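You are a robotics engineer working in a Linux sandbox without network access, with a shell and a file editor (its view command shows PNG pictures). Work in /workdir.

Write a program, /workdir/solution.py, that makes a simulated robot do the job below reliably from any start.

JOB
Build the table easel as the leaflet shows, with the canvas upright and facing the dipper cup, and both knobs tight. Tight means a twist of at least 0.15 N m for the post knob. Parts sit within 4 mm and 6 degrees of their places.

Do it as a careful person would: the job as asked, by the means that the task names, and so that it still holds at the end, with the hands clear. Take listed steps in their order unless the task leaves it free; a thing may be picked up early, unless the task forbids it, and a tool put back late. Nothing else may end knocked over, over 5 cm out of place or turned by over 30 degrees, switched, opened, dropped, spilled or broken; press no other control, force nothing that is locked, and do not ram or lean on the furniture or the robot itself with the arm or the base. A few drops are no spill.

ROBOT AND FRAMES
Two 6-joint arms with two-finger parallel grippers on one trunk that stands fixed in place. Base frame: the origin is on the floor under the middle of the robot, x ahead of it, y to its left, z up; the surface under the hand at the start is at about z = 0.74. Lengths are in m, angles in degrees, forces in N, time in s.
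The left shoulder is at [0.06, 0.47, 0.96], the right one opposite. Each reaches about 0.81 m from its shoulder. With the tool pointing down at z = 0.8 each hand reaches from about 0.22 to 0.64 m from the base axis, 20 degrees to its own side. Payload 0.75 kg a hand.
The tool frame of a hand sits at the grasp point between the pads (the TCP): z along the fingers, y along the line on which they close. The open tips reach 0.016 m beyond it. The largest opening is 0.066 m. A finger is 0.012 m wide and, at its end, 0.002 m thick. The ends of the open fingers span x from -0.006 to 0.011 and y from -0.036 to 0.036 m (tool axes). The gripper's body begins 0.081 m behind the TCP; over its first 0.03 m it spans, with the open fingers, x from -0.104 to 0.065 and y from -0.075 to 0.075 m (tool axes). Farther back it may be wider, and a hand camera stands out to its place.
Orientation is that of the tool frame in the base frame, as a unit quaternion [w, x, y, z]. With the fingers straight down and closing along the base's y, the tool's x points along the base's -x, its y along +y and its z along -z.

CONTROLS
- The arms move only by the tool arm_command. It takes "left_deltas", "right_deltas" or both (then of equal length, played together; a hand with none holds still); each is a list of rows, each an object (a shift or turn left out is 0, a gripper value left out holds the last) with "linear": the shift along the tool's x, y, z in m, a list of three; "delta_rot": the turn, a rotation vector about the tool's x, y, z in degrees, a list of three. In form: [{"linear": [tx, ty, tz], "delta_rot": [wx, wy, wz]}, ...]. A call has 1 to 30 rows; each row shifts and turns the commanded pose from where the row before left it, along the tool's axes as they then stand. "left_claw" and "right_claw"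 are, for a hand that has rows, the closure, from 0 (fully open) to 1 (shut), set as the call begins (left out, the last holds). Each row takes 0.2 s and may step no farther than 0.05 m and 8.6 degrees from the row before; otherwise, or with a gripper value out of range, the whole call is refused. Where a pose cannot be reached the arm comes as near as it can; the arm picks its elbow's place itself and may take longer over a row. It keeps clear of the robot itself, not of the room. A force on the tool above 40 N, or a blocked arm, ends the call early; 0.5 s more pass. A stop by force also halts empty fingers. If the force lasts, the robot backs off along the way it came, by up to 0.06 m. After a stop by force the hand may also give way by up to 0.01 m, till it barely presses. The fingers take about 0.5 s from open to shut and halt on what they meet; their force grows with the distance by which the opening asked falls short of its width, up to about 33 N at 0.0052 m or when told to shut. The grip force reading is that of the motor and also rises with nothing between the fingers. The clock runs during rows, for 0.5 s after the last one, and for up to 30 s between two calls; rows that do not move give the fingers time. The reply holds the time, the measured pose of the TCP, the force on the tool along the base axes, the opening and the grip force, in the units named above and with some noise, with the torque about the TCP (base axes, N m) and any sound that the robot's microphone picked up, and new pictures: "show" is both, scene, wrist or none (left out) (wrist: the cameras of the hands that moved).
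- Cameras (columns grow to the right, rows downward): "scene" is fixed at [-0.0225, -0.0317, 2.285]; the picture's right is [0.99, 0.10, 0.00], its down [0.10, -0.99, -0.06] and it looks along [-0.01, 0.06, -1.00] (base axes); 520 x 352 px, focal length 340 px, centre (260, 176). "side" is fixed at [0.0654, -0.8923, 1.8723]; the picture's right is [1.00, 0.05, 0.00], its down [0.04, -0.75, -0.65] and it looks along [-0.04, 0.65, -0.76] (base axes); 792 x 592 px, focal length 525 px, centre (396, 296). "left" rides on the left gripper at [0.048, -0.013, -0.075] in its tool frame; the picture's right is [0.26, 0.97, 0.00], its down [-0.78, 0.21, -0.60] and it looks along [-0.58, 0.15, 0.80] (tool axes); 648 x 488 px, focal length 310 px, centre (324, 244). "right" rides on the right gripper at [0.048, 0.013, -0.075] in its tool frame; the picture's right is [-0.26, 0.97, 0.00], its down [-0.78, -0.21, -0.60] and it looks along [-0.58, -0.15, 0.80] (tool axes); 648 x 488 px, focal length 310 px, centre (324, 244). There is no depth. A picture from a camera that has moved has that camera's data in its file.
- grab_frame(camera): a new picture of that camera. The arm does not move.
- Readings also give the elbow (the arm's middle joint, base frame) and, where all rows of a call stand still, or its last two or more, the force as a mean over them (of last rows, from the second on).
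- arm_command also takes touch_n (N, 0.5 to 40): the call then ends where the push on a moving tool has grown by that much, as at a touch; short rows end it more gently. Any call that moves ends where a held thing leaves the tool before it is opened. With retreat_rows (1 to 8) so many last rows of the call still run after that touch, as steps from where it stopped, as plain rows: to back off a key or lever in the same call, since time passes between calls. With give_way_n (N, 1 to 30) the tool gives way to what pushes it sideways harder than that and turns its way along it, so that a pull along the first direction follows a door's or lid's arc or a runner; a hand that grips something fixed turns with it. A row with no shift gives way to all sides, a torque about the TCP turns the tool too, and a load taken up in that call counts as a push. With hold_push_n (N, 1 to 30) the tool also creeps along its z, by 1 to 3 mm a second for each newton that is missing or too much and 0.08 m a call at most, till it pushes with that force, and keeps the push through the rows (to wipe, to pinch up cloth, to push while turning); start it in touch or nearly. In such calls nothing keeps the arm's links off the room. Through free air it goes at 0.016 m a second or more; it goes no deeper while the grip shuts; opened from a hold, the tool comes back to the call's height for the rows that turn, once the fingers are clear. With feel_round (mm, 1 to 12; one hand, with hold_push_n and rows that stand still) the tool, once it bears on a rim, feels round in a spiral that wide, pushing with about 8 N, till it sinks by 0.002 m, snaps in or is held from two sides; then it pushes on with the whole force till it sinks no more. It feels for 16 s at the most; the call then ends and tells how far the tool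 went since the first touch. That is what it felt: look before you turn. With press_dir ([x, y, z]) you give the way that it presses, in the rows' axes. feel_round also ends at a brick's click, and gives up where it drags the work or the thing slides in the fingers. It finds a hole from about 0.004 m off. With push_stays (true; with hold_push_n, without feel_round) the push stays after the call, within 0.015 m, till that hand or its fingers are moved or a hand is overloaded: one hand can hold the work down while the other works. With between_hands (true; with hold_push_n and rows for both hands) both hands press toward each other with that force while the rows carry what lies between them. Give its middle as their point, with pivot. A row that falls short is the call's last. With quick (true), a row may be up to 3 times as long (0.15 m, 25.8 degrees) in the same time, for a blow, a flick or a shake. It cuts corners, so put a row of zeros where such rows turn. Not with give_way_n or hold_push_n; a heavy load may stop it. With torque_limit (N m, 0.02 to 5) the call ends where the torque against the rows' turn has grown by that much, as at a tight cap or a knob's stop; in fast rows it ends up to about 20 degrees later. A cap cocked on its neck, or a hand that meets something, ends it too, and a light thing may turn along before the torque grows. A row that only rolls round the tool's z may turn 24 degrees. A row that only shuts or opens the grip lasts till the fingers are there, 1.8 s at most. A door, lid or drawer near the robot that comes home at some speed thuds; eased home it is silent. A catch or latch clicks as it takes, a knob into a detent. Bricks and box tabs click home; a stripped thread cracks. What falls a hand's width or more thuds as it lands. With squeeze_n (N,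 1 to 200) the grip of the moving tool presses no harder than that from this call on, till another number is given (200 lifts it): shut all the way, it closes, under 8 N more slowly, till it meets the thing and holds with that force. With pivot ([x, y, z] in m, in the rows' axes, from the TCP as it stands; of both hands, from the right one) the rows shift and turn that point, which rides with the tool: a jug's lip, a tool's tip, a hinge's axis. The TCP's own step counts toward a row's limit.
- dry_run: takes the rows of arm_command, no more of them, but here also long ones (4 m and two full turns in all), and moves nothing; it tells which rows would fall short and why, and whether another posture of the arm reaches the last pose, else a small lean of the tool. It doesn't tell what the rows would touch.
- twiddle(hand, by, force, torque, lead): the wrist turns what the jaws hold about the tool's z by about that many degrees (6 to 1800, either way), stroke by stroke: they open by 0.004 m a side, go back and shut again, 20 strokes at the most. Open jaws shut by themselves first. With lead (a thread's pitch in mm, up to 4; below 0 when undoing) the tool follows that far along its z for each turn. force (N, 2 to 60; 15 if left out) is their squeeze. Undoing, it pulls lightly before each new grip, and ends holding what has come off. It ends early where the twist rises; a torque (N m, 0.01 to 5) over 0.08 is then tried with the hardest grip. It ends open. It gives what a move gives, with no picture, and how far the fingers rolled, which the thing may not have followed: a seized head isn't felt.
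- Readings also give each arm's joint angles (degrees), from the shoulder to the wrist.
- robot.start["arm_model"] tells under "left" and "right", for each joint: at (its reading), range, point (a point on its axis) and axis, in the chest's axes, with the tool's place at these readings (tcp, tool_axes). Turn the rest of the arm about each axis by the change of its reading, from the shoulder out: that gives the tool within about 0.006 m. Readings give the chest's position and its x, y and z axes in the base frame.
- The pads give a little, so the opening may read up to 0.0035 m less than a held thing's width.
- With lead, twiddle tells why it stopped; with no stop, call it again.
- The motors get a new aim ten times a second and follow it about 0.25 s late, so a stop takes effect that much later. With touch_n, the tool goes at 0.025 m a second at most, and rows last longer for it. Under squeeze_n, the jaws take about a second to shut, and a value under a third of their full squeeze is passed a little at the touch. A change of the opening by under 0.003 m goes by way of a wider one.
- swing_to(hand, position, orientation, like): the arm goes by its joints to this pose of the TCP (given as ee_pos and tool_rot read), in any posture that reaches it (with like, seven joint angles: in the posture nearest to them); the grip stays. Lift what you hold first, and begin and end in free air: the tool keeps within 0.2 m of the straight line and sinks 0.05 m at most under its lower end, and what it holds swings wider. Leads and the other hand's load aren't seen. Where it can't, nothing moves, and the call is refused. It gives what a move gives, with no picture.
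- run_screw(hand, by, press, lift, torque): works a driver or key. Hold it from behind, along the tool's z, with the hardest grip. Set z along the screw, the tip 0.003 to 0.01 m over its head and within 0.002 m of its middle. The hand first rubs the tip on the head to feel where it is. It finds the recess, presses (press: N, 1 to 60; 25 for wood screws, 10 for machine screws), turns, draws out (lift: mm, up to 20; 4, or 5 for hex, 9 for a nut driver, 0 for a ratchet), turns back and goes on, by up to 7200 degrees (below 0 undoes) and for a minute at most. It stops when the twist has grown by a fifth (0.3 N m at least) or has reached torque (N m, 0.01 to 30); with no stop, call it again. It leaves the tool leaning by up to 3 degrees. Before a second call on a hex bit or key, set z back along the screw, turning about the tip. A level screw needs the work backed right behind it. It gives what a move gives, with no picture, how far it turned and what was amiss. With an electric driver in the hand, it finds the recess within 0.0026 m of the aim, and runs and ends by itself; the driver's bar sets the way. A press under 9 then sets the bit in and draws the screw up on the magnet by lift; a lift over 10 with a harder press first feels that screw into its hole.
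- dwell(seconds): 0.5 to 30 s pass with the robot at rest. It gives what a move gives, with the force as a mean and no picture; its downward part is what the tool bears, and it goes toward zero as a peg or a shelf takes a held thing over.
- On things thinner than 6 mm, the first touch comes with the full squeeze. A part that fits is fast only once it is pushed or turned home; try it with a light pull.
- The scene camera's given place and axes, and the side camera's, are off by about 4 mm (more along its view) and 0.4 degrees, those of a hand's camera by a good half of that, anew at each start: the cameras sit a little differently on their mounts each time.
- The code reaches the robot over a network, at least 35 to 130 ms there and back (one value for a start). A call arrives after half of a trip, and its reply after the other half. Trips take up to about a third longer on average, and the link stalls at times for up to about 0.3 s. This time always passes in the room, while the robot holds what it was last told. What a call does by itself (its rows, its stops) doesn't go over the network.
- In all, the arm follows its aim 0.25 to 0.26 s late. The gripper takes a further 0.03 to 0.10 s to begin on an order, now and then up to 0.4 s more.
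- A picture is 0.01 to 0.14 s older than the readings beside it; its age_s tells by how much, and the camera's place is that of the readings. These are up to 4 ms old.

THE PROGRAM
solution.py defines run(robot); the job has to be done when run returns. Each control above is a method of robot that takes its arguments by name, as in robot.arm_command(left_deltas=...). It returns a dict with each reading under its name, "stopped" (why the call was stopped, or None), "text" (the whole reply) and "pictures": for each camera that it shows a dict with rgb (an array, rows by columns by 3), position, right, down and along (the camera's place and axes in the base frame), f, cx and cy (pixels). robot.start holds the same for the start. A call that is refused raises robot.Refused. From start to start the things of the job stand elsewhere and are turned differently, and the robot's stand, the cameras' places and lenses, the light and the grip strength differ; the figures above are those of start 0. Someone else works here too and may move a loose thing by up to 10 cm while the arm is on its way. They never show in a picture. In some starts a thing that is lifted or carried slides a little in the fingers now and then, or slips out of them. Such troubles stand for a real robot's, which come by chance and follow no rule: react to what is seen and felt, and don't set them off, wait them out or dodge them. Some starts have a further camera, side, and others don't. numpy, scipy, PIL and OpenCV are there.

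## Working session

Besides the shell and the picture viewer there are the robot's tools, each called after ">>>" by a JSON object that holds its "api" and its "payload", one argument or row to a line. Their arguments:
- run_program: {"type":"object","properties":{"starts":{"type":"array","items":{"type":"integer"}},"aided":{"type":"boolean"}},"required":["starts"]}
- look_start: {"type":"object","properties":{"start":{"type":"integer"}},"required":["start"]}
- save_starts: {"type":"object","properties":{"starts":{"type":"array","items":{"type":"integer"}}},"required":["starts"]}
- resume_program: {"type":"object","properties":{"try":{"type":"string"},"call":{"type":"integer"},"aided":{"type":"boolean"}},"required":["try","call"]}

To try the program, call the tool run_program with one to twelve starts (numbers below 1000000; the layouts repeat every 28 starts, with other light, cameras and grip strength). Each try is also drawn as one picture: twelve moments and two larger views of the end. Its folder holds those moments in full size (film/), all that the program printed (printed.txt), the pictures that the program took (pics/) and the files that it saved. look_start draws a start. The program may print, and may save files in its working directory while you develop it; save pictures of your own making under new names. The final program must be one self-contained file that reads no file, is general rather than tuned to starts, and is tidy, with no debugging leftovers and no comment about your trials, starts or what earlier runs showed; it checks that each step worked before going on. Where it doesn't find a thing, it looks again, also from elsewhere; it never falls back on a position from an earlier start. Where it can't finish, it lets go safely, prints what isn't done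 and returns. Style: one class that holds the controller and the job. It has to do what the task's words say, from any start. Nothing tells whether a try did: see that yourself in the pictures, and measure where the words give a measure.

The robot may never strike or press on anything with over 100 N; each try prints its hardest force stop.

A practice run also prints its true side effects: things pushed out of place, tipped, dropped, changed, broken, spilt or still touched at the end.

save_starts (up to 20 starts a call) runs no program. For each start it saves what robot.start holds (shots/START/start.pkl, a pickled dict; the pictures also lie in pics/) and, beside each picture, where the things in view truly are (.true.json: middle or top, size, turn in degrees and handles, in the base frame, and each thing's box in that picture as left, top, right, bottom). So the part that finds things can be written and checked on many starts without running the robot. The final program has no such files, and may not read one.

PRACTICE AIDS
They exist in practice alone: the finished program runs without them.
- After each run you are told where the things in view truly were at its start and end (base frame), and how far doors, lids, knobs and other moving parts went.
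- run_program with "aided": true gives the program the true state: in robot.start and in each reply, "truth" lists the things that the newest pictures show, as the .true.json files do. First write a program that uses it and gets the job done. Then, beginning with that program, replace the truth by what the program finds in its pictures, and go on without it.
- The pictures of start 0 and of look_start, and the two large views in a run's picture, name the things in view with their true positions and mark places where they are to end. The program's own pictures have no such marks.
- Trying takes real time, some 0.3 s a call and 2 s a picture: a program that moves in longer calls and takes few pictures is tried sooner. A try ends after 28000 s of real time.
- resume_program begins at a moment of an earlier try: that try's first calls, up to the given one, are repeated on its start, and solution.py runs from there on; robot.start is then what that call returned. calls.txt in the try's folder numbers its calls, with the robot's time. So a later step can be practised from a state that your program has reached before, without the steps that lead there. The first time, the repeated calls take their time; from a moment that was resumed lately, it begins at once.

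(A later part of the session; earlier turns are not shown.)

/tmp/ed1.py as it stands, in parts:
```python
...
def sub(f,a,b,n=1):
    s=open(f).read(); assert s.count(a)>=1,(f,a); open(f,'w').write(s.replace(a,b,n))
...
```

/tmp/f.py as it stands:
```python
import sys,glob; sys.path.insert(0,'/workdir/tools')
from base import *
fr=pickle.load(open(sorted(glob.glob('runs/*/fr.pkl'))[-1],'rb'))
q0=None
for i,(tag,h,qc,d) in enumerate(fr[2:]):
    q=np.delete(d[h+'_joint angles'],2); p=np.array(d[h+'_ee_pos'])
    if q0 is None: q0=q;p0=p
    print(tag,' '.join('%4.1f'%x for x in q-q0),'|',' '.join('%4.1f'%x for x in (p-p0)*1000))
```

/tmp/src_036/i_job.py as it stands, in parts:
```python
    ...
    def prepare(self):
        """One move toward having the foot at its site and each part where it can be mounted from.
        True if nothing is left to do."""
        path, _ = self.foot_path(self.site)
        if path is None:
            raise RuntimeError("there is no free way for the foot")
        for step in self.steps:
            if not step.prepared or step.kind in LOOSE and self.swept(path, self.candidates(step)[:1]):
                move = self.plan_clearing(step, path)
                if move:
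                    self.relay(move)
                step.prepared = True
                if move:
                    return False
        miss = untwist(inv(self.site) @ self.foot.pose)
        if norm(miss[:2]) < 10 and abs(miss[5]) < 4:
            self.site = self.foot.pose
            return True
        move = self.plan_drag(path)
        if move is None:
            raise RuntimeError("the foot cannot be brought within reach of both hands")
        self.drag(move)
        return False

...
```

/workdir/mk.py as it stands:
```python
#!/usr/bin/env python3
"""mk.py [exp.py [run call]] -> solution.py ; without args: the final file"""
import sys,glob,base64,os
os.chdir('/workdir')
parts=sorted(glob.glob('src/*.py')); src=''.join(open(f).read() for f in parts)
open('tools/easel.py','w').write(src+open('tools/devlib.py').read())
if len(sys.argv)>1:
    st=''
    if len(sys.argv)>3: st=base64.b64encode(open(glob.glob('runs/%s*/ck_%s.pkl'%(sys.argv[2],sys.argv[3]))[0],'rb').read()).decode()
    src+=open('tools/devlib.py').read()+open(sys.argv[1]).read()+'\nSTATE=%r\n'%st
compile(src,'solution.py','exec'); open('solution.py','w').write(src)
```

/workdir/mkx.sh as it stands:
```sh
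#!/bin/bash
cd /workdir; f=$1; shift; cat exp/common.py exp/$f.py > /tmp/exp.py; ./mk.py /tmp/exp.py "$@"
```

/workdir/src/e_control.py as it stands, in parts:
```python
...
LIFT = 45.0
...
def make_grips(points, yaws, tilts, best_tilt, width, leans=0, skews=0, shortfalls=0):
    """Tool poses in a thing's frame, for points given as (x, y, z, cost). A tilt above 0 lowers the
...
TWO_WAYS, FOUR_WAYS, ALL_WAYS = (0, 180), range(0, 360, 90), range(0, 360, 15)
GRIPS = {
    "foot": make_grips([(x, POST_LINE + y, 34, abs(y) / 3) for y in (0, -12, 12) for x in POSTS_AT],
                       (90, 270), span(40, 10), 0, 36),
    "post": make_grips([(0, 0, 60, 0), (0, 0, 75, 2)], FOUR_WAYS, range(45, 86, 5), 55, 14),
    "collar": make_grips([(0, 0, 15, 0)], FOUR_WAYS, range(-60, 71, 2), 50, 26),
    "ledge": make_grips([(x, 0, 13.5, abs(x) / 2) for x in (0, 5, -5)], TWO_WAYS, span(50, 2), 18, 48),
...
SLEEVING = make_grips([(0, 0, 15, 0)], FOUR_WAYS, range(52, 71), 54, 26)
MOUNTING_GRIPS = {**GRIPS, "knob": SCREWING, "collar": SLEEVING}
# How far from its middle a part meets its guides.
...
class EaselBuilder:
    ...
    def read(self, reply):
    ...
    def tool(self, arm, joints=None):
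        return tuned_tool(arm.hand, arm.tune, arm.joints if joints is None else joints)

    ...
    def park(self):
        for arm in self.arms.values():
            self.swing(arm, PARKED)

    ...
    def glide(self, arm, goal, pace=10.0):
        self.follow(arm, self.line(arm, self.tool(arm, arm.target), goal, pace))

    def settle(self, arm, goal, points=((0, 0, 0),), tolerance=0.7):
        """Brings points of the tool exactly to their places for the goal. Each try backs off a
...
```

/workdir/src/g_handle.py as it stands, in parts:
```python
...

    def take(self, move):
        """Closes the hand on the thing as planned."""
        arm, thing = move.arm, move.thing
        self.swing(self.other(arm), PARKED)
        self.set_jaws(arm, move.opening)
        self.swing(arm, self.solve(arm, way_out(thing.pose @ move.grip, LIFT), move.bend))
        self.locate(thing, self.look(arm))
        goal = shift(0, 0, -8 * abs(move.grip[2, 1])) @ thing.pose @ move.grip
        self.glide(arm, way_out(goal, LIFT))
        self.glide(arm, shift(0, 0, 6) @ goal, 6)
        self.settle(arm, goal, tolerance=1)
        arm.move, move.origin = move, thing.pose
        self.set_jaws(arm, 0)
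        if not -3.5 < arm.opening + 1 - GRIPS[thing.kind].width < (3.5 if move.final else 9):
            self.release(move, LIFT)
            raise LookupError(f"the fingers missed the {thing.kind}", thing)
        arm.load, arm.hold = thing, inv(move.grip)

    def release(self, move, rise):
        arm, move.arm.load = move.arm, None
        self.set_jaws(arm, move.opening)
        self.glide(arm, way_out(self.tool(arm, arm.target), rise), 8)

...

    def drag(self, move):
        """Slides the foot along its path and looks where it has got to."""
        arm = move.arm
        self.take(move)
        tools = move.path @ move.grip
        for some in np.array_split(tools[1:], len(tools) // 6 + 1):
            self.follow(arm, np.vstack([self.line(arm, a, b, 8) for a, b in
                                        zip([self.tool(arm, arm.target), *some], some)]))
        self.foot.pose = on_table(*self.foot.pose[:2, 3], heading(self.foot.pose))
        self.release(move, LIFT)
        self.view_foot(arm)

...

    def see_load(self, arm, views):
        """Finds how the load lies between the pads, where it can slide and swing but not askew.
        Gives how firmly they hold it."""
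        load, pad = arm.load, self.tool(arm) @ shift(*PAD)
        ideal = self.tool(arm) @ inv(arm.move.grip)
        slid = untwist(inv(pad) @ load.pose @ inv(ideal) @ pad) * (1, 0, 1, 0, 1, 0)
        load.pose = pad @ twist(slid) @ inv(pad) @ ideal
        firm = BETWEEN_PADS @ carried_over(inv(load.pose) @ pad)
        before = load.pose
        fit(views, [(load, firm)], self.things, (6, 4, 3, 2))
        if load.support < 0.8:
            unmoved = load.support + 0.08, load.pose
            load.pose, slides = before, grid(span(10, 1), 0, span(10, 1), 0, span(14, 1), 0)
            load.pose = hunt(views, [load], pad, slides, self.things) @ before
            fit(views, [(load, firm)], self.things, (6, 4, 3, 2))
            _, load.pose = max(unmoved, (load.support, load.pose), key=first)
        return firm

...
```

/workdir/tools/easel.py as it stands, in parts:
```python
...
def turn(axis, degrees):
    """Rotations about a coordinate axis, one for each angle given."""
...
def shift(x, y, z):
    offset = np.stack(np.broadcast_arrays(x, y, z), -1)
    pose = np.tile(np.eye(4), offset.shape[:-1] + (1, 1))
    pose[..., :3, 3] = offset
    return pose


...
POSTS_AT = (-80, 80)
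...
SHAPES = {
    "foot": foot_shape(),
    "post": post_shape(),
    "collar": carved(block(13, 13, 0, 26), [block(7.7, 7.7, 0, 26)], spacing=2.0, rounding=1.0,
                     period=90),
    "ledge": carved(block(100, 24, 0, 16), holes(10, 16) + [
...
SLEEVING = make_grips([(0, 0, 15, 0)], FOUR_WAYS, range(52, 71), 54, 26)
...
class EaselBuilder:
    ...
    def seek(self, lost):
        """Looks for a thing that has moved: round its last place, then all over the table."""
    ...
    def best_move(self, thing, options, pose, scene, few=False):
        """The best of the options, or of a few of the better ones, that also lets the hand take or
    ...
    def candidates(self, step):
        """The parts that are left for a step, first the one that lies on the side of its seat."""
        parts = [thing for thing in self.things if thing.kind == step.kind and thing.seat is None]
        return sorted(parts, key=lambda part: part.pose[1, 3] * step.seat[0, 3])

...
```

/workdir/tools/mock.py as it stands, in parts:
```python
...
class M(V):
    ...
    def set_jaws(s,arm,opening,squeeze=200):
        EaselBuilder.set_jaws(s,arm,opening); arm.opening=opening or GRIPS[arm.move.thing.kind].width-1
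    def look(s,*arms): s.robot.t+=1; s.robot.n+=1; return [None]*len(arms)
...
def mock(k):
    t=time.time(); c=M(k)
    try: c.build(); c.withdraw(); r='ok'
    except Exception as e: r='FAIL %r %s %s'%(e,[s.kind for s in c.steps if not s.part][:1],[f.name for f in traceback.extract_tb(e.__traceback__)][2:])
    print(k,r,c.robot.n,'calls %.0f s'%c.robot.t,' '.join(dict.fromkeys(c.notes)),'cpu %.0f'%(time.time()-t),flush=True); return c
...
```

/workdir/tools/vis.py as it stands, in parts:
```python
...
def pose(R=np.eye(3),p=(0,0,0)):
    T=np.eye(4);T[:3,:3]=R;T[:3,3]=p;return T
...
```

```bash
cd /workdir; cat > /tmp/p3.py <<'E'
exec(open('/tmp/ed1.py').read())
sub('src/e_control.py','''MOUNTING_GRIPS = ''','''# Shut fingertips, corner first, just over the holes of a bar.
HOOKS = {kind: make_grips([(x, y, SHAPES[kind].size[Z] + 10, 0) for x in POSTS_AT], ALL_WAYS,
                          (-45, 45), 45, -15, shortfalls=5)
         for kind, y in (("ledge", 10), ("clamp", 0), ("rail", 0))}
MOUNTING_GRIPS = ''')
sub('src/g_handle.py','''    def take(self, move):
        """Closes the hand on the thing as planned."""
        arm, thing = move.arm, move.thing
''','''    def reach(self, move):
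        """Brings the hand to the thing as planned, after a look from close by."""
        arm, thing = move.arm, move.thing
''')
sub('src/g_handle.py','''        self.settle(arm, goal, tolerance=1)
        arm.move, move.origin''','''        self.settle(arm, goal, tolerance=1)

    def take(self, move):
        arm, thing = move.arm, move.thing
        self.reach(move)
        arm.move, move.origin''')
sub('src/g_handle.py','''    def drag(self, move):''','''    def draw_out(self, bar):
        """Hooks a bar that cannot be gripped where it lies by one of its holes, draws it toward the
        middle of the table and finds it again."""
        pull = shift(np.copysign(50, 430 - bar.pose[X, 3]), 0, 0)
        options = self.options(bar, [pull @ bar.pose], LIFT, HOOKS[bar.kind], self.things)
        move = self.best_move(bar, options, bar.pose, self.things)
        if move is None:
            raise RuntimeError(f"the {bar.kind} cannot be reached")
        self.reach(move)
        hooked = shift(0, 0, -11) @ self.tool(move.arm, move.arm.target)
        self.glide(move.arm, hooked, 2)
        self.glide(move.arm, pull @ hooked, 3)
        self.release(move, LIFT)
        self.seek(bar)

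    def drag(self, move):''')
sub('src/i_job.py','''        if move is None:
            raise RuntimeError(f"the {step.kind} cannot be reached")
        if move.final:''','''        if move is None and step.kind in HOOKS:
            return self.draw_out(self.candidates(step)[0])
        if move is None:
            raise RuntimeError(f"the {step.kind} cannot be reached")
        if move.final:''')
sub('tools/mock.py','''    def see_load(s''','''    def seek(s,t):
        s.notes.append('seek'); s.park(); t.pose=shift(20,0,0)@t.pose@turn(Z,-22*np.sign(t.pose[0,0]*t.pose[1,0]))
    def see_load(s''')
sub('tools/mock.py','''arm.opening=opening or GRIPS''','''arm.opening=opening or GRIPS''')
E
python3 /tmp/p3.py; ./mk.py; time ./vm 12 3 20 19 1 6 24 8
```

```text
1 ok 642 calls 1497 s  cpu 27
3 ok 642 calls 1502 s  cpu 25
6 ok 656 calls 1530 s  cpu 33
8 ok 630 calls 1467 s  cpu 28
12 ok 678 calls 1589 s seek cpu 27
19 ok 669 calls 1566 s  cpu 34
20 ok 654 calls 1526 s  cpu 25
24 ok 669 calls 1569 s  cpu 42
real	2m6.637s
user	3m54.747s
sys	0m11.387s
```

```bash
cd /workdir; grep -n -i -B6 -A12 "slip" runs/034_start13/printed.txt | cut -c1-220 | head -80; grep -l -i "slipped\|STOPPED" runs/03[46]*/printed.txt; grep -h "STOPPED" runs/036*/printed.txt | cut -c1-150 | sort -k3 | uniq -c | head -40
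```

```text
274-[607 1537s] CK step clamp cpu 364
275-[607 1537s] take clamp right cost 17 tilt 15 [ 314. -228.  742.] final
276-[615 1557s]   locate clamp [ 0.9  1.3 -0.4  0. ] sup 0.87/44 err 5/1
277-[619 1567s]   settled in 2 [ 0.5  0.8 -0.2]
278-[620 1569s]   grip 27.0 33.0 [ 1.4  1.1 -0.2  0.3 -0.3 -0.1]
279-   STOPPED 621 arm_command stopped in row 10 (right hand): the held thing left the tool; the commanded pose is now the measured one
280:Looking again: the clamp slipped out of the fingers.
281-[634 1598s] find clamp [ 310. -227.  740.] 71 m 0.64 s 0.91 err 5/1
282-[634 1598s] CK step clamp cpu 368
283-[634 1598s] take clamp right cost 23 tilt 15 [ 310. -227.  740.] final
284-[638 1611s]   locate clamp [-0.8  0.1 -0.1  0.1] sup 0.87/44 err 6/1
285-[641 1618s]   settled in 1 [-0.5 -0.7  1. ]
286-[642 1620s]   grip 27.4 32.7 [ 0.8 -0.1  0.7 -0.2 -0.1 -0.1]
287-[651 1642s]   foot 0.5 -0.8 -0.2 -0.1 -0.2 0.2 | foot 0.77/7 post 0.79/54 post 0.74/58 canvas 0.93/41 clamp 0.83/62 
288-[651 1642s]   hold [ 0.8  0.  -0.4 -0.1 -0.1 -0.1] 2
289-[654 1649s]   foot -0.1 0.4 0.9 0.0 0.1 0.1 | foot 0.87/13 post 0.93/26 post 0.77/31 canvas 0.87/41 clamp 0.93/72 
290-[654 1649s]   hold [ 1.2 -0.   0.2  0.   0.2  0. ] 2
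291-[661 1667s]   settled in 7 [-0.1 -0.3 -1.3 -0.  -0.3 -1.2]
292-[663 1671s]   foot 0.4 -0.4 -0.9 -0.1 -0.0 -0.1 | foot 0.86/13 post 0.84/21 post 0.70/30 canvas 0.91/41 clamp 0.93/89 
runs/034_start13/printed.txt
runs/036_start1/printed.txt
runs/036_start11/printed.txt
runs/036_start20/printed.txt
runs/036_start24/printed.txt
runs/036_start3/printed.txt
runs/036_start6/printed.txt
      1    STOPPED 593 arm_command stopped in row 19 (left hand): the torque grew by the amount asked; the commanded pose is now the measured one
      1    STOPPED 127 swing_to stopped (left hand): the force on the tool passed its limit at 40 N (the readings are from after the stop); the commanded pose
```

```bash
cd /workdir
rm -rf /tmp/src_037; cp -r src /tmp/src_037; ./mkx.sh full; df -h /workdir | tail -1
```

```text
/dev/vda        252G  3.2G   79G   4% /
```

>>> {"api": "run_program", "payload": {
  "starts": [28,30,36,37,38,40,42,43,44,45,46,49],
  "aided": true
}}

```text
start 28: the program ran to its end; ended at 836 s after 476 calls; force stops 0; side effects: none; picture: runs/037_start28/film.png
truly, at the start (base frame, m): easel foot middle [0.54, -0.014, 0.759], turned 92.0 degrees; easel post middle [0.609, 0.274, 0.851], turned -75.0 degrees; square collar middle [0.265, 0.368, 0.753], turned 90.0 degrees; easel post middle [0.627, 0.206, 0.851], turned -75.0 degrees; square collar middle [0.513, 0.167, 0.753], turned -35.0 degrees; grooved ledge middle [0.335, 0.044, 0.748], turned -13.0 degrees; landscape canvas middle [0.568, -0.229, 0.791], turned -82.0 degrees; clamp bar middle [0.336, -0.156, 0.748], turned -90.0 degrees; head rail middle [0.257, -0.156, 0.746], turned 97.0 degrees; dipper cup middle [0.348, 0.252, 0.754], turned -31.0 degrees; post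 knob middle [0.462, -0.17, 0.748], turned 167.0 degrees; post knob middle [0.405, -0.151, 0.748], turned -161.0 degrees; canvas rest middle [0.568, -0.229, 0.748], turned -82.0 degrees; post holder middle [0.618, 0.24, 0.753], turned -75.0 degrees
truly, at the end (base frame, m): easel foot middle [0.333, 0.001, 0.759], turned -90.0 degrees; easel post middle [0.355, 0.081, 0.855], turned -179.0 degrees; square collar middle [0.355, 0.081, 0.791], turned -90.0 degrees; easel post middle [0.357, -0.079, 0.855], turned -180.0 degrees; grooved ledge middle [0.345, 0.001, 0.812], turned -89.0 degrees; landscape canvas middle [0.579, -0.225, 0.791], turned -82.0 degrees; clamp bar middle [0.405, -0.235, 0.748], turned 118.0 degrees; head rail middle [0.314, -0.325, 0.746], turned 120.0 degrees; dipper cup middle [0.348, 0.252, 0.754], turned -31.0 degrees; post knob middle [0.462, -0.17, 0.748], turned 167.0 degrees; post knob middle [0.265, 0.15, 0.748], turned 143.0 degrees
 m.goal[:2,3]); EaselBuilder.take(s,m); s.p('  grip %.1f'%m.arm.opening,s.robot.last[m.arm.hand+'_grasp_force'],s.err(m.arm,m.thing.pose@m.grip).round(1))
                                                                                                                                                                             ~~~~~~~~~~~~~~~~~^^^^^
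  File "solution.py", line 1514, in take
    self.reach(move)
    ~~~~~~~~~~^^^^^^
  File "solution.py", line 1506, in reach
    self.locate(thing, self.look(arm))
    ~~~~~~~~~~~^^^^^^^^^^^^^^^^^^^^^^^
  File "solution.py", line 1977, in locate
    try: EaselBuilder.locate(s,t,views)
         ~~~~~~~~~~~~~~~~~~~^^^^^^^^^^^
  File "solution.py", line 1276, in locate
    raise LookupError(f"the {thing.kind} is not where it was", thing)
LookupError: ('the canvas is not where it was', namespace(kind='canvas', shape=namespace(points=array([[-60.  ,   5.33,   0.  ],
       [-60.  ,   2.67,   0.  ],
       [-60.  ,   0.  ,   0.  ],
       [-60.  ,  -2.67,   0.  ],
       [-60.  ,  -5.33,   0.  ],
       [-57.07,  -8.  ,   0.  ],
       [-54.15,  -8.  ,   0.  ],
       [-51.22,  -8.  ,   0.  ],
       [-48.29,  -8.  ,   0.  ],
       [-45.37,  -8.  ,   0.  ],
       [-42.44,  -8.  ,   0.  ],
       [-39.51,  -8.  ,   0.  ],
       [-36.59,  -8.  ,   0.  ],
       [-33.66,  -8.  ,   0.  ],
       [-30.73,  -8.  ,   0.  ],
       [-27.8 ,  -8.  ,   0.  ],
       [-24.88,  -8.  ,   0.  ],
       [-21.95,  -8.  ,   0.  ],
       [-19.02,  -8.  ,   0.  ],
       [-16.1 ,  -8.  ,   0.  ],
       [-13.17,  -8.  ,   0.  ],
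       [-10.24,  -8.  ,   0.  ],
       [ -7.32,  -8.  ,   0.  ],
       [ -4.39,  -8.  ,   0.  ],
       [ -1.46,  -8.  ,   0.  ],
       [  1.46,  -8.  ,   0.  ],
       [  4.39,  -8.  ,   0.  ],
       [  7.32,  -8.  ,   0.  ],
       [ 10.24,  -8.  ,   0.  ],
       [ 13.17,  -8.  ,   0.  ],
       [ 16.1 ,  -8.  ,   0.  ],
       [ 19.02,  -8.  ,   0.  ],
       [ 21.95,  -8.  ,   0.  ],
       [ 24.88,  -8.  ,   0.  ],
       [ 27.8 ,  -8.  ,   0.  ],
       [ 30.73,  -8.  ,   0.  ],
       [ 33.66,  -8.  ,   0.  ],
       [ 36.59,  -8.  ,   0.  ],
       [ 39.51,  -8.  ,   0.  ],
       [ 42.44,  -8.  ,   0.  ],
       [ 45.37,  -8.  ,   0.  ],
       [ 48.29,  -8.  ,   0.  ],
       [ 51.22,  -8.  ,   0.  ],
       [ 54.15,  -8.  ,   0.  ]
Stopped: the canvas was not found again.
[476 836s] CK withdraw cpu 84
Not done: canvas, clamp, rail, knob, knob, cup.
[476 836s] CK end cpu 84
real 1181 s cpu 84

start 30: the program ran to its end; ended at 1355 s after 719 calls; force stops 0; side effects: none; picture: runs/037_start30/film.png
truly, at the start (base frame, m): easel foot middle [0.369, 0.048, 0.759], turned -103.0 degrees; easel post middle [0.58, 0.251, 0.851], turned -107.0 degrees; square collar middle [0.46, 0.269, 0.753], turned -157.0 degrees; easel post middle [0.559, 0.184, 0.851], turned -107.0 degrees; square collar middle [0.376, 0.229, 0.753], turned -143.0 degrees; grooved ledge middle [0.377, 0.399, 0.748], turned 48.0 degrees; landscape canvas middle [0.519, -0.185, 0.791], turned -92.0 degrees; clamp bar middle [0.473, -0.321, 0.748], turned 163.0 degrees; head rail middle [0.286, -0.153, 0.746], turned -171.0 degrees; dipper cup middle [0.224, 0.194, 0.754], turned 30.0 degrees; post knob middle [0.526, -0.068, 0.748], turned 117.0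 degrees; post knob middle [0.515, -0.015, 0.748], turned -76.0 degrees; post holder middle [0.569, 0.218, 0.753], turned -107.0 degrees; canvas rest middle [0.519, -0.185, 0.748], turned -92.0 degrees; leaflet middle [0.704, -0.105, 0.873], turned -87.0 degrees
truly, at the end (base frame, m): easel foot middle [0.341, 0.005, 0.759], turned -91.0 degrees; easel post middle [0.364, 0.085, 0.855], turned 178.0 degrees; square collar middle [0.364, 0.085, 0.791], turned -91.0 degrees; easel post middle [0.362, -0.075, 0.855], turned 178.0 degrees; square collar middle [0.362, -0.075, 0.791], turned -1.0 degrees; grooved ledge middle [0.353, 0.005, 0.812], turned -91.0 degrees; landscape canvas middle [0.363, 0.005, 0.86], turned -91.0 degrees; clamp bar middle [0.363, 0.005, 0.909], turned -91.0 degrees; head rail middle [0.363, 0.005, 0.942], turned 89.0 degrees; dipper cup middle [0.298, 0.005, 0.766], turned -162.0 degrees; post knob middle [0.362, -0.075, 0.956], turned 22.0 degrees; post knob middle [0.364, 0.085, 0.956], turned -2.0 degrees; manikin forearm middle [0.395, -0.56, 0.784], turned -90.0 degrees
 [0.2 0.2 0.4 0.2 0.2 0.4 0.2 0.2 0.4 0.2 0.2 0.4]
[584 1099s]   h 6.3 [ 1.1 -0.   0. ] [0.6, 0.5, -0.3]
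[585 1100s]   foot -0.1 0.0 0.3 -0.1 0.1 0.0 | foot 0.63/32 post 0.43/4 post 0.64/8 knob 0.76/59 knob 0.86/66 
[585 1100s]   hold [ 0.   0.2  0.   1.4 -0.1 -0. ] 2
[585 1100s]   h 6.2 [1.2 0.6 0. ] [1.7, 2.5, -0.7]
[585 1100s]   LOWER knob True
[586 1107s]   wind 300 0.00 24.6 1 tz 0.03
[592 1122s]   settled in 3 [0.6 0.  0.7]
[594 1130s]   wind 300 0.00 25.1 1 tz 0.05
[598 1139s]   settled in 1 [ 0.4 -0.5  0.1]
[600 1147s]   wind 300 0.00 24.9 1 tz 0.02
[604 1156s]   settled in 1 [-0.1  0.6 -0.7]
[606 1164s]   wind 300 0.00 24.8 1 tz 0.04
[610 1173s]   settled in 1 [-0.4  0.5  0.4]
[612 1181s]   wind 300 0.00 24.7 1 tz 0.03
[617 1193s]   settled in 2 [-0.3 -0.5 -1.4]
[619 1201s]   wind 300 0.00 24.9 1 tz 0.02
[625 1216s]   settled in 3 [-0.2  0.8  0.7]
[643 1237s]   wind 302 0.08 25.1 17 tz 0.08
[648 1249s]   settled in 2 [ 0.1  0.2 -0.2]
[673 1278s]   wind 112 0.24 24.4 24 tz 0.18
[676 1282s]   foot 0.0 0.0 -0.6 -0.1 -0.1 -0.2 | foot 0.79/58 post 0.35/1 post 0.35/1 knob 0.82/112 SEAT 0.2 0.0 0.4 0.1 0.1 0.2
[676 1282s] calib 27 med 1.5 max 3.5 [3.5 0.9]
[676 1282s] CK step cup rss 265 cpu 85
[676 1282s] take cup left cost 26 tilt 30 [228. 197. 740.] final
[686 1299s]   locate cup [ 2.4 -0.5  0.7  0.8] sup 0.69/62 err 7/2
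[689 1305s]   settled in 1 [-0.3 -0.8  0.7]
[690 1307s]   grip 36.7 23.3 [ 0.9 -1.6  0.6 -0.3 -0.   0.1]
[700 1323s]   foot -0.1 -0.2 0.4 0.3 0.1 0.3 | foot 0.80/164 post 0.61/7 post 0.55/3 knob 0.00/0 cup 0.75/54 
[700 1323s]   hold [ 0.3  0.1 -0.1  0.1  0.5 -0. ] 2
[703 1327s]   foot 0.1 -0.0 -0.3 -0.1 -0.1 -0.1 | foot 0.79/125 post 0.54/7 post 0.50/3 knob 0.00/0 cup 0.76/63 
[703 1327s]   hold [ 0.2  0.2 -0.5  0.4 -1.1 -0. ] 2
[705 1333s]   settled in 2 [ 0.1  0.4  0.   0.1  0.4 -0.1  0.1  0.4  0.1  0.1  0.4 -0.1]
[706 1335s]   h 1.9 [-0.2  0.5 -0.1] [-1.3, 2.0, 1.6]
[707 1336s]   foot -0.1 -0.6 0.3 -0.2 -0.1 0.2 | foot 0.77/100 post 0.55/7 post 0.43/3 knob 0.00/0 cup 0.88/45 
[707 1336s]   hold [ 0.5 -0.2  0.4 -0.3  0.3  0. ] 2
[707 1336s]   h 1.7 [-0.   0.7 -0. ] [-0.6, 2.5, 1.2]
[708 1338s]   h 0.2 [ 0.8 -1.  -0. ] [-0.9, -0.3, 10.1]
[708 1338s]   LOWER cup True
[711 1343s]   foot 0.3 0.5 -0.0 0.1 0.2 0.0 | foot 0.80/147 post 0.59/7 post 0.55/4 cup 0.84/87 SEAT -0.4 0.3 0.3 0.2 -0.1 -0.3
[711 1343s] calib 29 med 1.7 max 3.6 [2.1 2. ]
[711 1343s] CK withdraw cpu 91
The easel is built.
[719 1355s] CK end cpu 91
real 1911 s cpu 91

start 36: the program ran to its end; ended at 1436 s after 800 calls; force stops 0; side effects: none; picture: runs/037_start36/film.png
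truly, at the start (base frame, m): easel foot middle [0.517, -0.046, 0.759], turned -92.0 degrees; easel post middle [0.542, 0.268, 0.851], turned -79.0 degrees; square collar middle [0.65, 0.199, 0.753], turned 40.0 degrees; easel post middle [0.554, 0.199, 0.851], turned -79.0 degrees; square collar middle [0.335, 0.271, 0.753], turned -9.0 degrees; grooved ledge middle [0.359, 0.127, 0.748], turned -96.0 degrees; landscape canvas middle [0.595, -0.325, 0.791], turned -62.0 degrees; clamp bar middle [0.423, -0.339, 0.748], turned -76.0 degrees; head rail middle [0.321, -0.229, 0.746], turned -88.0 degrees; dipper cup middle [0.434, 0.152, 0.754], turned 45.0 degrees; post knob middle [0.577, -0.215, 0.748], turned -107.0 degrees; post knob middle [0.645, -0.069, 0.748], turned -49.0 degrees; post holder middle [0.548, 0.234, 0.753], turned -79.0 degrees; canvas rest middle [0.595, -0.325, 0.748], turned -62.0 degrees
truly, at the end (base frame, m): easel foot middle [0.35, 0.002, 0.759], turned -89.0 degrees; easel post middle [0.37, 0.083, 0.855], turned 180.0 degrees; square collar middle [0.373, -0.077, 0.791], turned 91.0 degrees; easel post middle [0.373, -0.077, 0.855], turned 179.0 degrees; square collar middle [0.37, 0.083, 0.791], turned -89.0 degrees; grooved ledge middle [0.362, 0.003, 0.812], turned -89.0 degrees; landscape canvas middle [0.372, 0.003, 0.86], turned -89.0 degrees; clamp bar middle [0.372, 0.003, 0.909], turned -89.0 degrees; head rail middle [0.372, 0.004, 0.942], turned -89.0 degrees; dipper cup middle [0.306, 0.002, 0.766], turned 131.0 degrees; post knob middle [0.373, -0.077, 0.956], turned 154.0 degrees; post knob middle [0.37, 0.083, 0.956], turned 173.0 degrees
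settled in 2 [ 0.2 -0.1  0.   0.2 -0.1  0.   0.2 -0.1  0.   0.2 -0.1  0. ]
[676 1202s]   h 5.8 [ 1.4 -0.7  0. ] [2.0, 1.8, 6.4]
[677 1203s]   foot 0.1 0.3 -0.2 -0.2 0.0 0.1 | foot 0.80/54 post 0.67/6 post 0.67/7 knob 0.70/58 knob 0.83/70 
[677 1203s]   hold [-0.   0.2 -0.2  1.9 -0.1  0. ] 2
[677 1203s]   h 5.8 [ 0.5 -0.1 -0. ] [2.1, 2.8, 9.1]
[677 1203s]   LOWER knob True
[678 1210s]   wind 300 0.00 24.3 1 tz 0.05
[684 1226s]   settled in 3 [ 0.2  0.2 -0.3]
[686 1233s]   wind 300 0.00 24.0 1 tz 0.00
[690 1243s]   settled in 1 [0.6 0.4 0.4]
[692 1251s]   wind 300 0.00 24.2 1 tz 0.04
[697 1263s]   settled in 2 [0.5 0.4 0.6]
[699 1271s]   wind 300 0.00 24.2 1 tz 0.00
[703 1280s]   settled in 1 [0.6 0.3 0.1]
[705 1288s]   wind 300 0.00 24.2 1 tz 0.02
[711 1302s]   settled in 3 [ 0.4  0.1 -0.2]
[713 1310s]   wind 300 0.00 24.2 1 tz 0.02
[717 1320s]   settled in 1 [-0.  -0.3 -1.2]
[735 1339s]   wind 299 0.09 24.2 17 tz 0.02
[739 1349s]   settled in 1 [0.4 0.3 0. ]
[755 1366s]   wind 99 0.25 24.4 15 tz 0.19
[758 1370s]   foot -1.2 -0.8 0.8 -0.0 0.1 -0.1 | foot 0.84/56 post 0.43/2 post 0.46/2 knob 0.81/113 SEAT 0.2 -0.1 0.3 0.0 0.0 -0.3
[758 1370s] calib 30 med 1.3 max 2.4 [1.7 0.8]
[758 1370s] CK step cup rss 260 cpu 97
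[758 1370s] take cup left cost 26 tilt 30 [433. 151. 740.] final
[767 1384s]   locate cup [-0.9  0.3  0.1 -5.4] sup 0.77/54 err 2/4
[770 1390s]   settled in 1 [-0.9 -0.4  0.3]
[771 1392s]   grip 36.1 32.8 [ 0.4 -1.1  0.2 -0.1  0.   0.1]
[781 1408s]   foot 1.0 -0.2 0.1 0.3 -0.1 0.0 | foot 0.81/154 post 0.51/3 post 0.00/0 knob 0.00/0 cup 0.75/47 
[781 1408s]   hold [ 0.1  0.6  0.8 -1.2  0.1 -0. ] 2
[784 1412s]   foot -0.5 0.1 0.1 -0.2 -0.0 0.0 | foot 0.72/115 post 0.50/4 post 0.00/0 knob 0.00/0 cup 0.76/53 
[784 1412s]   hold [ 0.2  0.2 -0.1  0.2 -0.1  0. ] 2
[785 1415s]   settled in 1 [0.2 0.5 0.2 0.2 0.5 0.1 0.3 0.5 0.1 0.3 0.5 0. ]
[786 1418s]   h 1.1 [-0.3  0.9 -0.1] [0.5, 1.9, 1.7]
[787 1418s]   foot -0.5 -0.6 0.1 -0.1 -0.1 0.1 | foot 0.80/93 post 0.49/4 post 0.00/0 knob 0.00/0 cup 0.89/38 
[787 1418s]   hold [ 0.2  0.8  0.4  0.2 -0.1 -0. ] 2
[787 1418s]   h 1.3 [-0.5  0.6 -0.2] [-0.9, 1.3, 2.7]
[788 1420s]   h 1.0 [-0.2 -0.1 -0.1] [-1.1, 2.4, 4.7]
[788 1420s]   LOWER cup True
[791 1424s]   foot 0.5 0.8 0.1 0.2 0.3 0.1 | foot 0.76/138 post 0.53/3 post 0.36/1 cup 0.76/84 SEAT 0.2 0.2 0.3 -0.0 0.4 -0.3
[791 1424s] calib 32 med 1.4 max 2.4 [1.8 1.6]
[791 1424s] CK withdraw cpu 104
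The easel is built.
[800 1436s] CK end cpu 104
real 1964 s cpu 104

start 37: the program ran to its end; ended at 1527 s after 869 calls; force stops 1, the hardest at 40 N; side effects: none; picture: runs/037_start37/film.png
truly, at the start (base frame, m): easel foot middle [0.503, 0.087, 0.759], turned -82.0 degrees; easel post middle [0.506, 0.33, 0.851], turned -95.0 degrees; square collar middle [0.408, 0.364, 0.753], turned -71.0 degrees; easel post middle [0.5, 0.26, 0.851], turned -95.0 degrees; square collar middle [0.337, 0.14, 0.753], turned 120.0 degrees; grooved ledge middle [0.302, 0.282, 0.748], turned -92.0 degrees; landscape canvas middle [0.564, -0.244, 0.791], turned -108.0 degrees; clamp bar middle [0.457, -0.22, 0.748], turned 83.0 degrees; head rail middle [0.346, -0.122, 0.746], turned -76.0 degrees; dipper cup middle [0.305, 0.022, 0.754], turned 145.0 degrees; post knob middle [0.38, 0.049, 0.748], turned 164.0 degrees; post knob middle [0.482, -0.088, 0.748], turned 77.0 degrees; post holder middle [0.503, 0.295, 0.753], turned -95.0 degrees; canvas rest middle [0.564, -0.244, 0.748], turned -108.0 degrees
truly, at the end (base frame, m): easel foot middle [0.344, 0.0, 0.759], turned -91.0 degrees; easel post middle [0.367, 0.08, 0.855], turned 89.0 degrees; square collar middle [0.365, -0.08, 0.791], turned 89.0 degrees; easel post middle [0.365, -0.08, 0.855], turned 178.0 degrees; square collar middle [0.367, 0.08, 0.791], turned 179.0 degrees; grooved ledge middle [0.356, 0.0, 0.812], turned -91.0 degrees; landscape canvas middle [0.367, 0.0, 0.86], turned -91.0 degrees; clamp bar middle [0.367, 0.0, 0.909], turned 89.0 degrees; head rail middle [0.367, -0.001, 0.942], turned 89.0 degrees; dipper cup middle [0.3, 0.001, 0.766], turned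 -135.0 degrees; post knob middle [0.367, 0.08, 0.956], turned 60.0 degrees; post knob middle [0.365, -0.08, 0.956], turned 162.0 degrees
0.5 0.4 0.  0.5 0.4 0.  0.5 0.4 0.  0.5]
[745 1298s]   h 5.9 [-0.2  0.6 -0. ] [2.7, 2.6, 6.3]
[746 1298s]   foot -0.2 0.1 -0.1 0.1 0.1 0.1 | foot 0.71/36 post 0.60/6 post 0.65/6 knob 0.82/55 knob 0.84/67 
[746 1298s]   hold [-0.1 -0.2 -0.1 -2.1  0.2 -0. ] 2
[746 1298s]   h 5.9 [-0.   0.4 -0. ] [1.9, 2.3, 7.9]
[746 1298s]   LOWER knob True
[747 1307s]   wind 300 0.00 24.5 1 tz 0.06
[752 1319s]   settled in 2 [-0.1 -0.   1. ]
[754 1327s]   wind 300 0.00 24.1 1 tz 0.02
[759 1338s]   settled in 2 [ 0.5 -0.4  0.5]
[761 1346s]   wind 300 0.00 23.8 1 tz 0.06
[765 1355s]   settled in 1 [ 0.5  0.3 -0.1]
[767 1362s]   wind 300 0.00 24.0 1 tz 0.00
[771 1371s]   settled in 1 [-0.1  0.3  0.2]
[773 1379s]   wind 300 0.00 24.2 1 tz 0.03
[779 1393s]   settled in 3 [ 0.4 -0.  -0.6]
[781 1401s]   wind 300 0.00 24.3 1 tz 0.06
[785 1410s]   settled in 1 [ 0.3 -0.1  0.3]
[803 1428s]   wind 300 0.07 24.2 17 tz 0.03
[807 1437s]   settled in 1 [ 0.3  0.6 -0.5]
[823 1453s]   wind 88 0.28 24.0 15 tz 0.25
[826 1457s]   foot -0.6 0.2 -0.4 -0.2 -0.1 -0.5 | foot 0.86/67 post 0.41/2 post 0.39/2 knob 0.80/115 SEAT 0.2 -0.2 0.3 -0.1 0.1 0.0
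[826 1457s] calib 29 med 1.3 max 3.8 [3.8 1.4]
[826 1457s] CK step cup rss 265 cpu 101
[826 1457s] take cup right cost 26 tilt 30 [ 400. -151.  741.] final
[834 1470s]   locate cup [-1.7 -1.   0.7  1.3] sup 0.77/56 err 2/1
[839 1481s]   settled in 3 [ 0.1 -0.3 -1.3]
[840 1482s]   grip 36.5 33.1 [ 0.2  0.8 -0.8  0.2  0.1  0.1]
[850 1498s]   foot 0.6 -0.1 0.7 0.2 0.1 0.1 | foot 0.77/155 post 0.00/0 post 0.61/8 knob 0.00/0 cup 0.86/44 
[850 1498s]   hold [-0.4 -1.9  0.5 -0.9  0.1  0. ] 2
[853 1502s]   foot -0.1 0.1 -0.6 -0.2 -0.1 -0.0 | foot 0.70/111 post 0.00/0 post 0.70/8 knob 0.00/0 cup 0.83/51 
[853 1502s]   hold [-0.   1.2  0.1  1.2 -0.  -0. ] 2
[855 1508s]   settled in 2 [ 0.1 -0.2  0.2  0.1 -0.1  0.2  0.1 -0.2  0.2  0.1 -0.1  0.2]
[856 1510s]   h 2.0 [-0.3 -0.9  0. ] [0.1, 0.8, 0.9]
[857 1511s]   foot 0.3 -0.7 0.2 -0.1 0.1 -0.2 | foot 0.79/91 post 0.00/0 post 0.67/8 knob 0.00/0 cup 0.95/37 
[857 1511s]   hold [ 0.4  0.8  0.4  0.2 -0.3  0. ] 2
[857 1511s]   h 2.0 [-0.4 -0.4 -0.1] [0.2, -0.6, 1.4]
[858 1512s]   h 0.8 [-0.1  0.7  0. ] [-2.4, -5.5, 2.9]
[858 1512s]   LOWER cup True
[861 1516s]   foot -0.3 0.3 0.4 0.1 -0.2 0.1 | foot 0.79/132 post 0.48/2 post 0.71/8 cup 0.84/89 SEAT 0.2 0.1 0.3 -0.1 -0.1 -0.0
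[861 1516s] calib 31 med 1.4 max 3.8 [2.2 1.1]
[861 1516s] CK withdraw cpu 108
The easel is built.
[869 1527s] CK end cpu 108
real 2097 s cpu 108

start 38: the program ran to its end; ended at 1449 s after 796 calls; force stops 0; side effects: none; picture: runs/037_start38/film.png
truly, at the start (base frame, m): easel foot middle [0.458, 0.017, 0.759], turned 178.0 degrees; easel post middle [0.452, 0.266, 0.851], turned -75.0 degrees; square collar middle [0.553, 0.259, 0.753], turned -69.0 degrees; easel post middle [0.47, 0.198, 0.851], turned -75.0 degrees; square collar middle [0.421, -0.122, 0.753], turned 119.0 degrees; grooved ledge middle [0.251, 0.175, 0.748], turned -105.0 degrees; landscape canvas middle [0.512, -0.332, 0.791], turned -93.0 degrees; clamp bar middle [0.419, -0.189, 0.748], turned 173.0 degrees; head rail middle [0.317, -0.339, 0.746], turned -91.0 degrees; dipper cup middle [0.258, 0.03, 0.754], turned 25.0 degrees; post knob middle [0.29, -0.124, 0.748], turned 56.0 degrees; post knob middle [0.425, -0.288, 0.748], turned 133.0 degrees; post holder middle [0.461, 0.232, 0.753], turned -75.0 degrees; canvas rest middle [0.512, -0.332, 0.748], turned -93.0 degrees; leaflet middle [0.708, -0.207, 0.873], turned -94.0 degrees
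truly, at the end (base frame, m): easel foot middle [0.345, 0.003, 0.759], turned -90.0 degrees; easel post middle [0.367, 0.083, 0.855], turned 179.0 degrees; easel post middle [0.368, -0.077, 0.855], turned 179.0 degrees; square collar middle [0.367, -0.077, 0.791], turned 0.0 degrees; grooved ledge middle [0.357, 0.003, 0.812], turned -90.0 degrees; landscape canvas middle [0.367, 0.003, 0.86], turned -90.0 degrees; clamp bar middle [0.367, 0.003, 0.909], turned -90.0 degrees; head rail middle [0.368, 0.003, 0.942], turned 90.0 degrees; dipper cup middle [0.302, 0.002, 0.766], turned -168.0 degrees; post knob middle [0.367, 0.083, 0.956], turned -155.0 degrees; post knob middle [0.368, -0.077, 0.956], turned 55.0 degrees
0.6 -0.3 -0.3  0.6 -0.3 -0.3  0.6 -0.3 -0.3  0.6 -0.3]
[665 1194s]   h 6.6 [ 0.1  0.5 -0. ] [0.1, 1.6, 1.0]
[666 1195s]   foot -0.8 -0.2 0.4 -0.1 0.2 -0.1 | foot 0.73/30 post 0.60/5 post 0.71/7 knob 0.83/58 knob 0.85/73 
[666 1195s]   hold [-0.  -0.  -0.4  1.3 -0.1  0. ] 2
[666 1195s]   h 6.2 [0.1 0.5 0. ] [-0.4, 0.1, -0.5]
[666 1195s]   LOWER knob True
[667 1202s]   wind 300 0.00 24.6 1 tz 0.04
[672 1213s]   settled in 2 [-0.4 -0.2 -0.5]
[674 1221s]   wind 300 0.00 24.4 1 tz 0.02
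[679 1233s]   settled in 2 [-0.2  0.8  0.9]
[681 1241s]   wind 300 0.00 24.7 1 tz 0.06
[686 1253s]   settled in 2 [ 0.  -0.6 -1.3]
[688 1260s]   wind 300 0.00 24.4 1 tz 0.04
[694 1275s]   settled in 3 [-0.7 -0.1 -1.1]
[696 1283s]   wind 300 0.00 24.6 1 tz 0.04
[700 1292s]   settled in 1 [-0.5  0.1  0.5]
[702 1300s]   wind 300 0.00 24.7 1 tz 0.01
[709 1317s]   settled in 4 [-0.2  0.4 -0.1]
[727 1337s]   wind 302 0.08 24.8 17 tz 0.03
[731 1346s]   settled in 1 [-0.2 -0.8  0.5]
[744 1360s]   wind 90 0.24 24.9 12 tz 0.20
[747 1364s]   foot -0.3 -0.2 0.7 -0.0 -0.0 -0.0 | foot 0.87/61 post 0.40/2 post 0.40/2 knob 0.81/114 SEAT 0.1 -0.0 0.5 0.1 -0.1 0.3
[747 1364s] calib 30 med 1.2 max 2.5 [1.5 0.3]
[747 1364s] CK step cup rss 262 cpu 92
[747 1364s] take cup left cost 26 tilt 30 [352. 176. 741.] final
[757 1380s]   locate cup [ 1.4 -0.6  0.2 -8.5] sup 0.73/57 err 3/4
[763 1395s]   settled in 4 [0.6 0.1 0.9]
[764 1397s]   grip 36.8 31.6 [ 1.2 -0.3  0.7 -0.1 -0.2  0.1]
[775 1415s]   foot 0.8 0.2 0.2 0.4 0.0 0.2 | foot 0.83/151 post 0.64/4 post 0.00/0 knob 0.00/0 cup 0.76/46 
[775 1415s]   hold [-2.1 -0.3 -1.1 -0.1  1.4  0. ] 2
[778 1419s]   foot -0.2 -0.1 -0.1 -0.2 -0.1 0.1 | foot 0.79/109 post 0.75/6 post 0.00/0 knob 0.00/0 cup 0.75/53 
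[778 1419s]   hold [ 0.8  0.4 -0.3  0.3 -1.5 -0. ] 2
[781 1428s]   settled in 3 [ 0.3  0.4 -0.2  0.3  0.4 -0.2  0.3  0.4 -0.3  0.3  0.4 -0.2]
[782 1430s]   h 4.4 [1.  0.8 0. ] [-2.2, 4.1, 6.4]
[783 1431s]   foot -0.0 -0.4 0.1 -0.1 -0.0 -0.0 | foot 0.84/94 post 0.64/4 post 0.00/0 knob 0.00/0 cup 0.89/41 
[783 1431s]   hold [ 0.4  0.1  0.1  0.2 -0.1 -0. ] 2
[783 1431s]   h 4.2 [ 0.9  0.7 -0.1] [-2.1, 4.2, 6.5]
[784 1432s]   h 0.5 [ 1.1 -0.6 -0.1] [-1.9, 5.9, 4.4]
[784 1432s]   LOWER cup True
[787 1437s]   foot 0.2 0.3 0.2 0.2 0.2 0.1 | foot 0.82/134 post 0.63/3 post 0.48/2 cup 0.86/83 SEAT -0.5 0.2 0.6 0.2 -0.1 -0.3
[787 1437s] calib 32 med 1.2 max 2.5 [2.4 2.5]
[787 1437s] CK withdraw cpu 98
The easel is built.
[796 1449s] CK end cpu 99
real 1977 s cpu 99

start 40: the program ran to its end; ended at 1489 s after 838 calls; force stops 0; side effects: none; picture: runs/037_start40/film.png
truly, at the start (base frame, m): easel foot middle [0.447, 0.123, 0.759], turned 174.0 degrees; easel post middle [0.467, 0.343, 0.851], turned -55.0 degrees; square collar middle [0.313, 0.338, 0.753], turned -18.0 degrees; easel post middle [0.506, 0.285, 0.851], turned -55.0 degrees; square collar middle [0.393, 0.436, 0.753], turned 111.0 degrees; grooved ledge middle [0.232, 0.274, 0.748], turned -105.0 degrees; landscape canvas middle [0.474, -0.196, 0.791], turned -107.0 degrees; clamp bar middle [0.321, -0.178, 0.748], turned 125.0 degrees; head rail middle [0.192, -0.243, 0.746], turned 98.0 degrees; dipper cup middle [0.432, -0.04, 0.754], turned 141.0 degrees; post knob middle [0.265, 0.067, 0.748], turned 24.0 degrees; post knob middle [0.497, -0.079, 0.748], turned 165.0 degrees; canvas rest middle [0.474, -0.196, 0.748], turned -107.0 degrees; post holder middle [0.487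, 0.314, 0.753], turned -55.0 degrees; leaflet middle [0.661, -0.253, 0.873], turned -86.0 degrees
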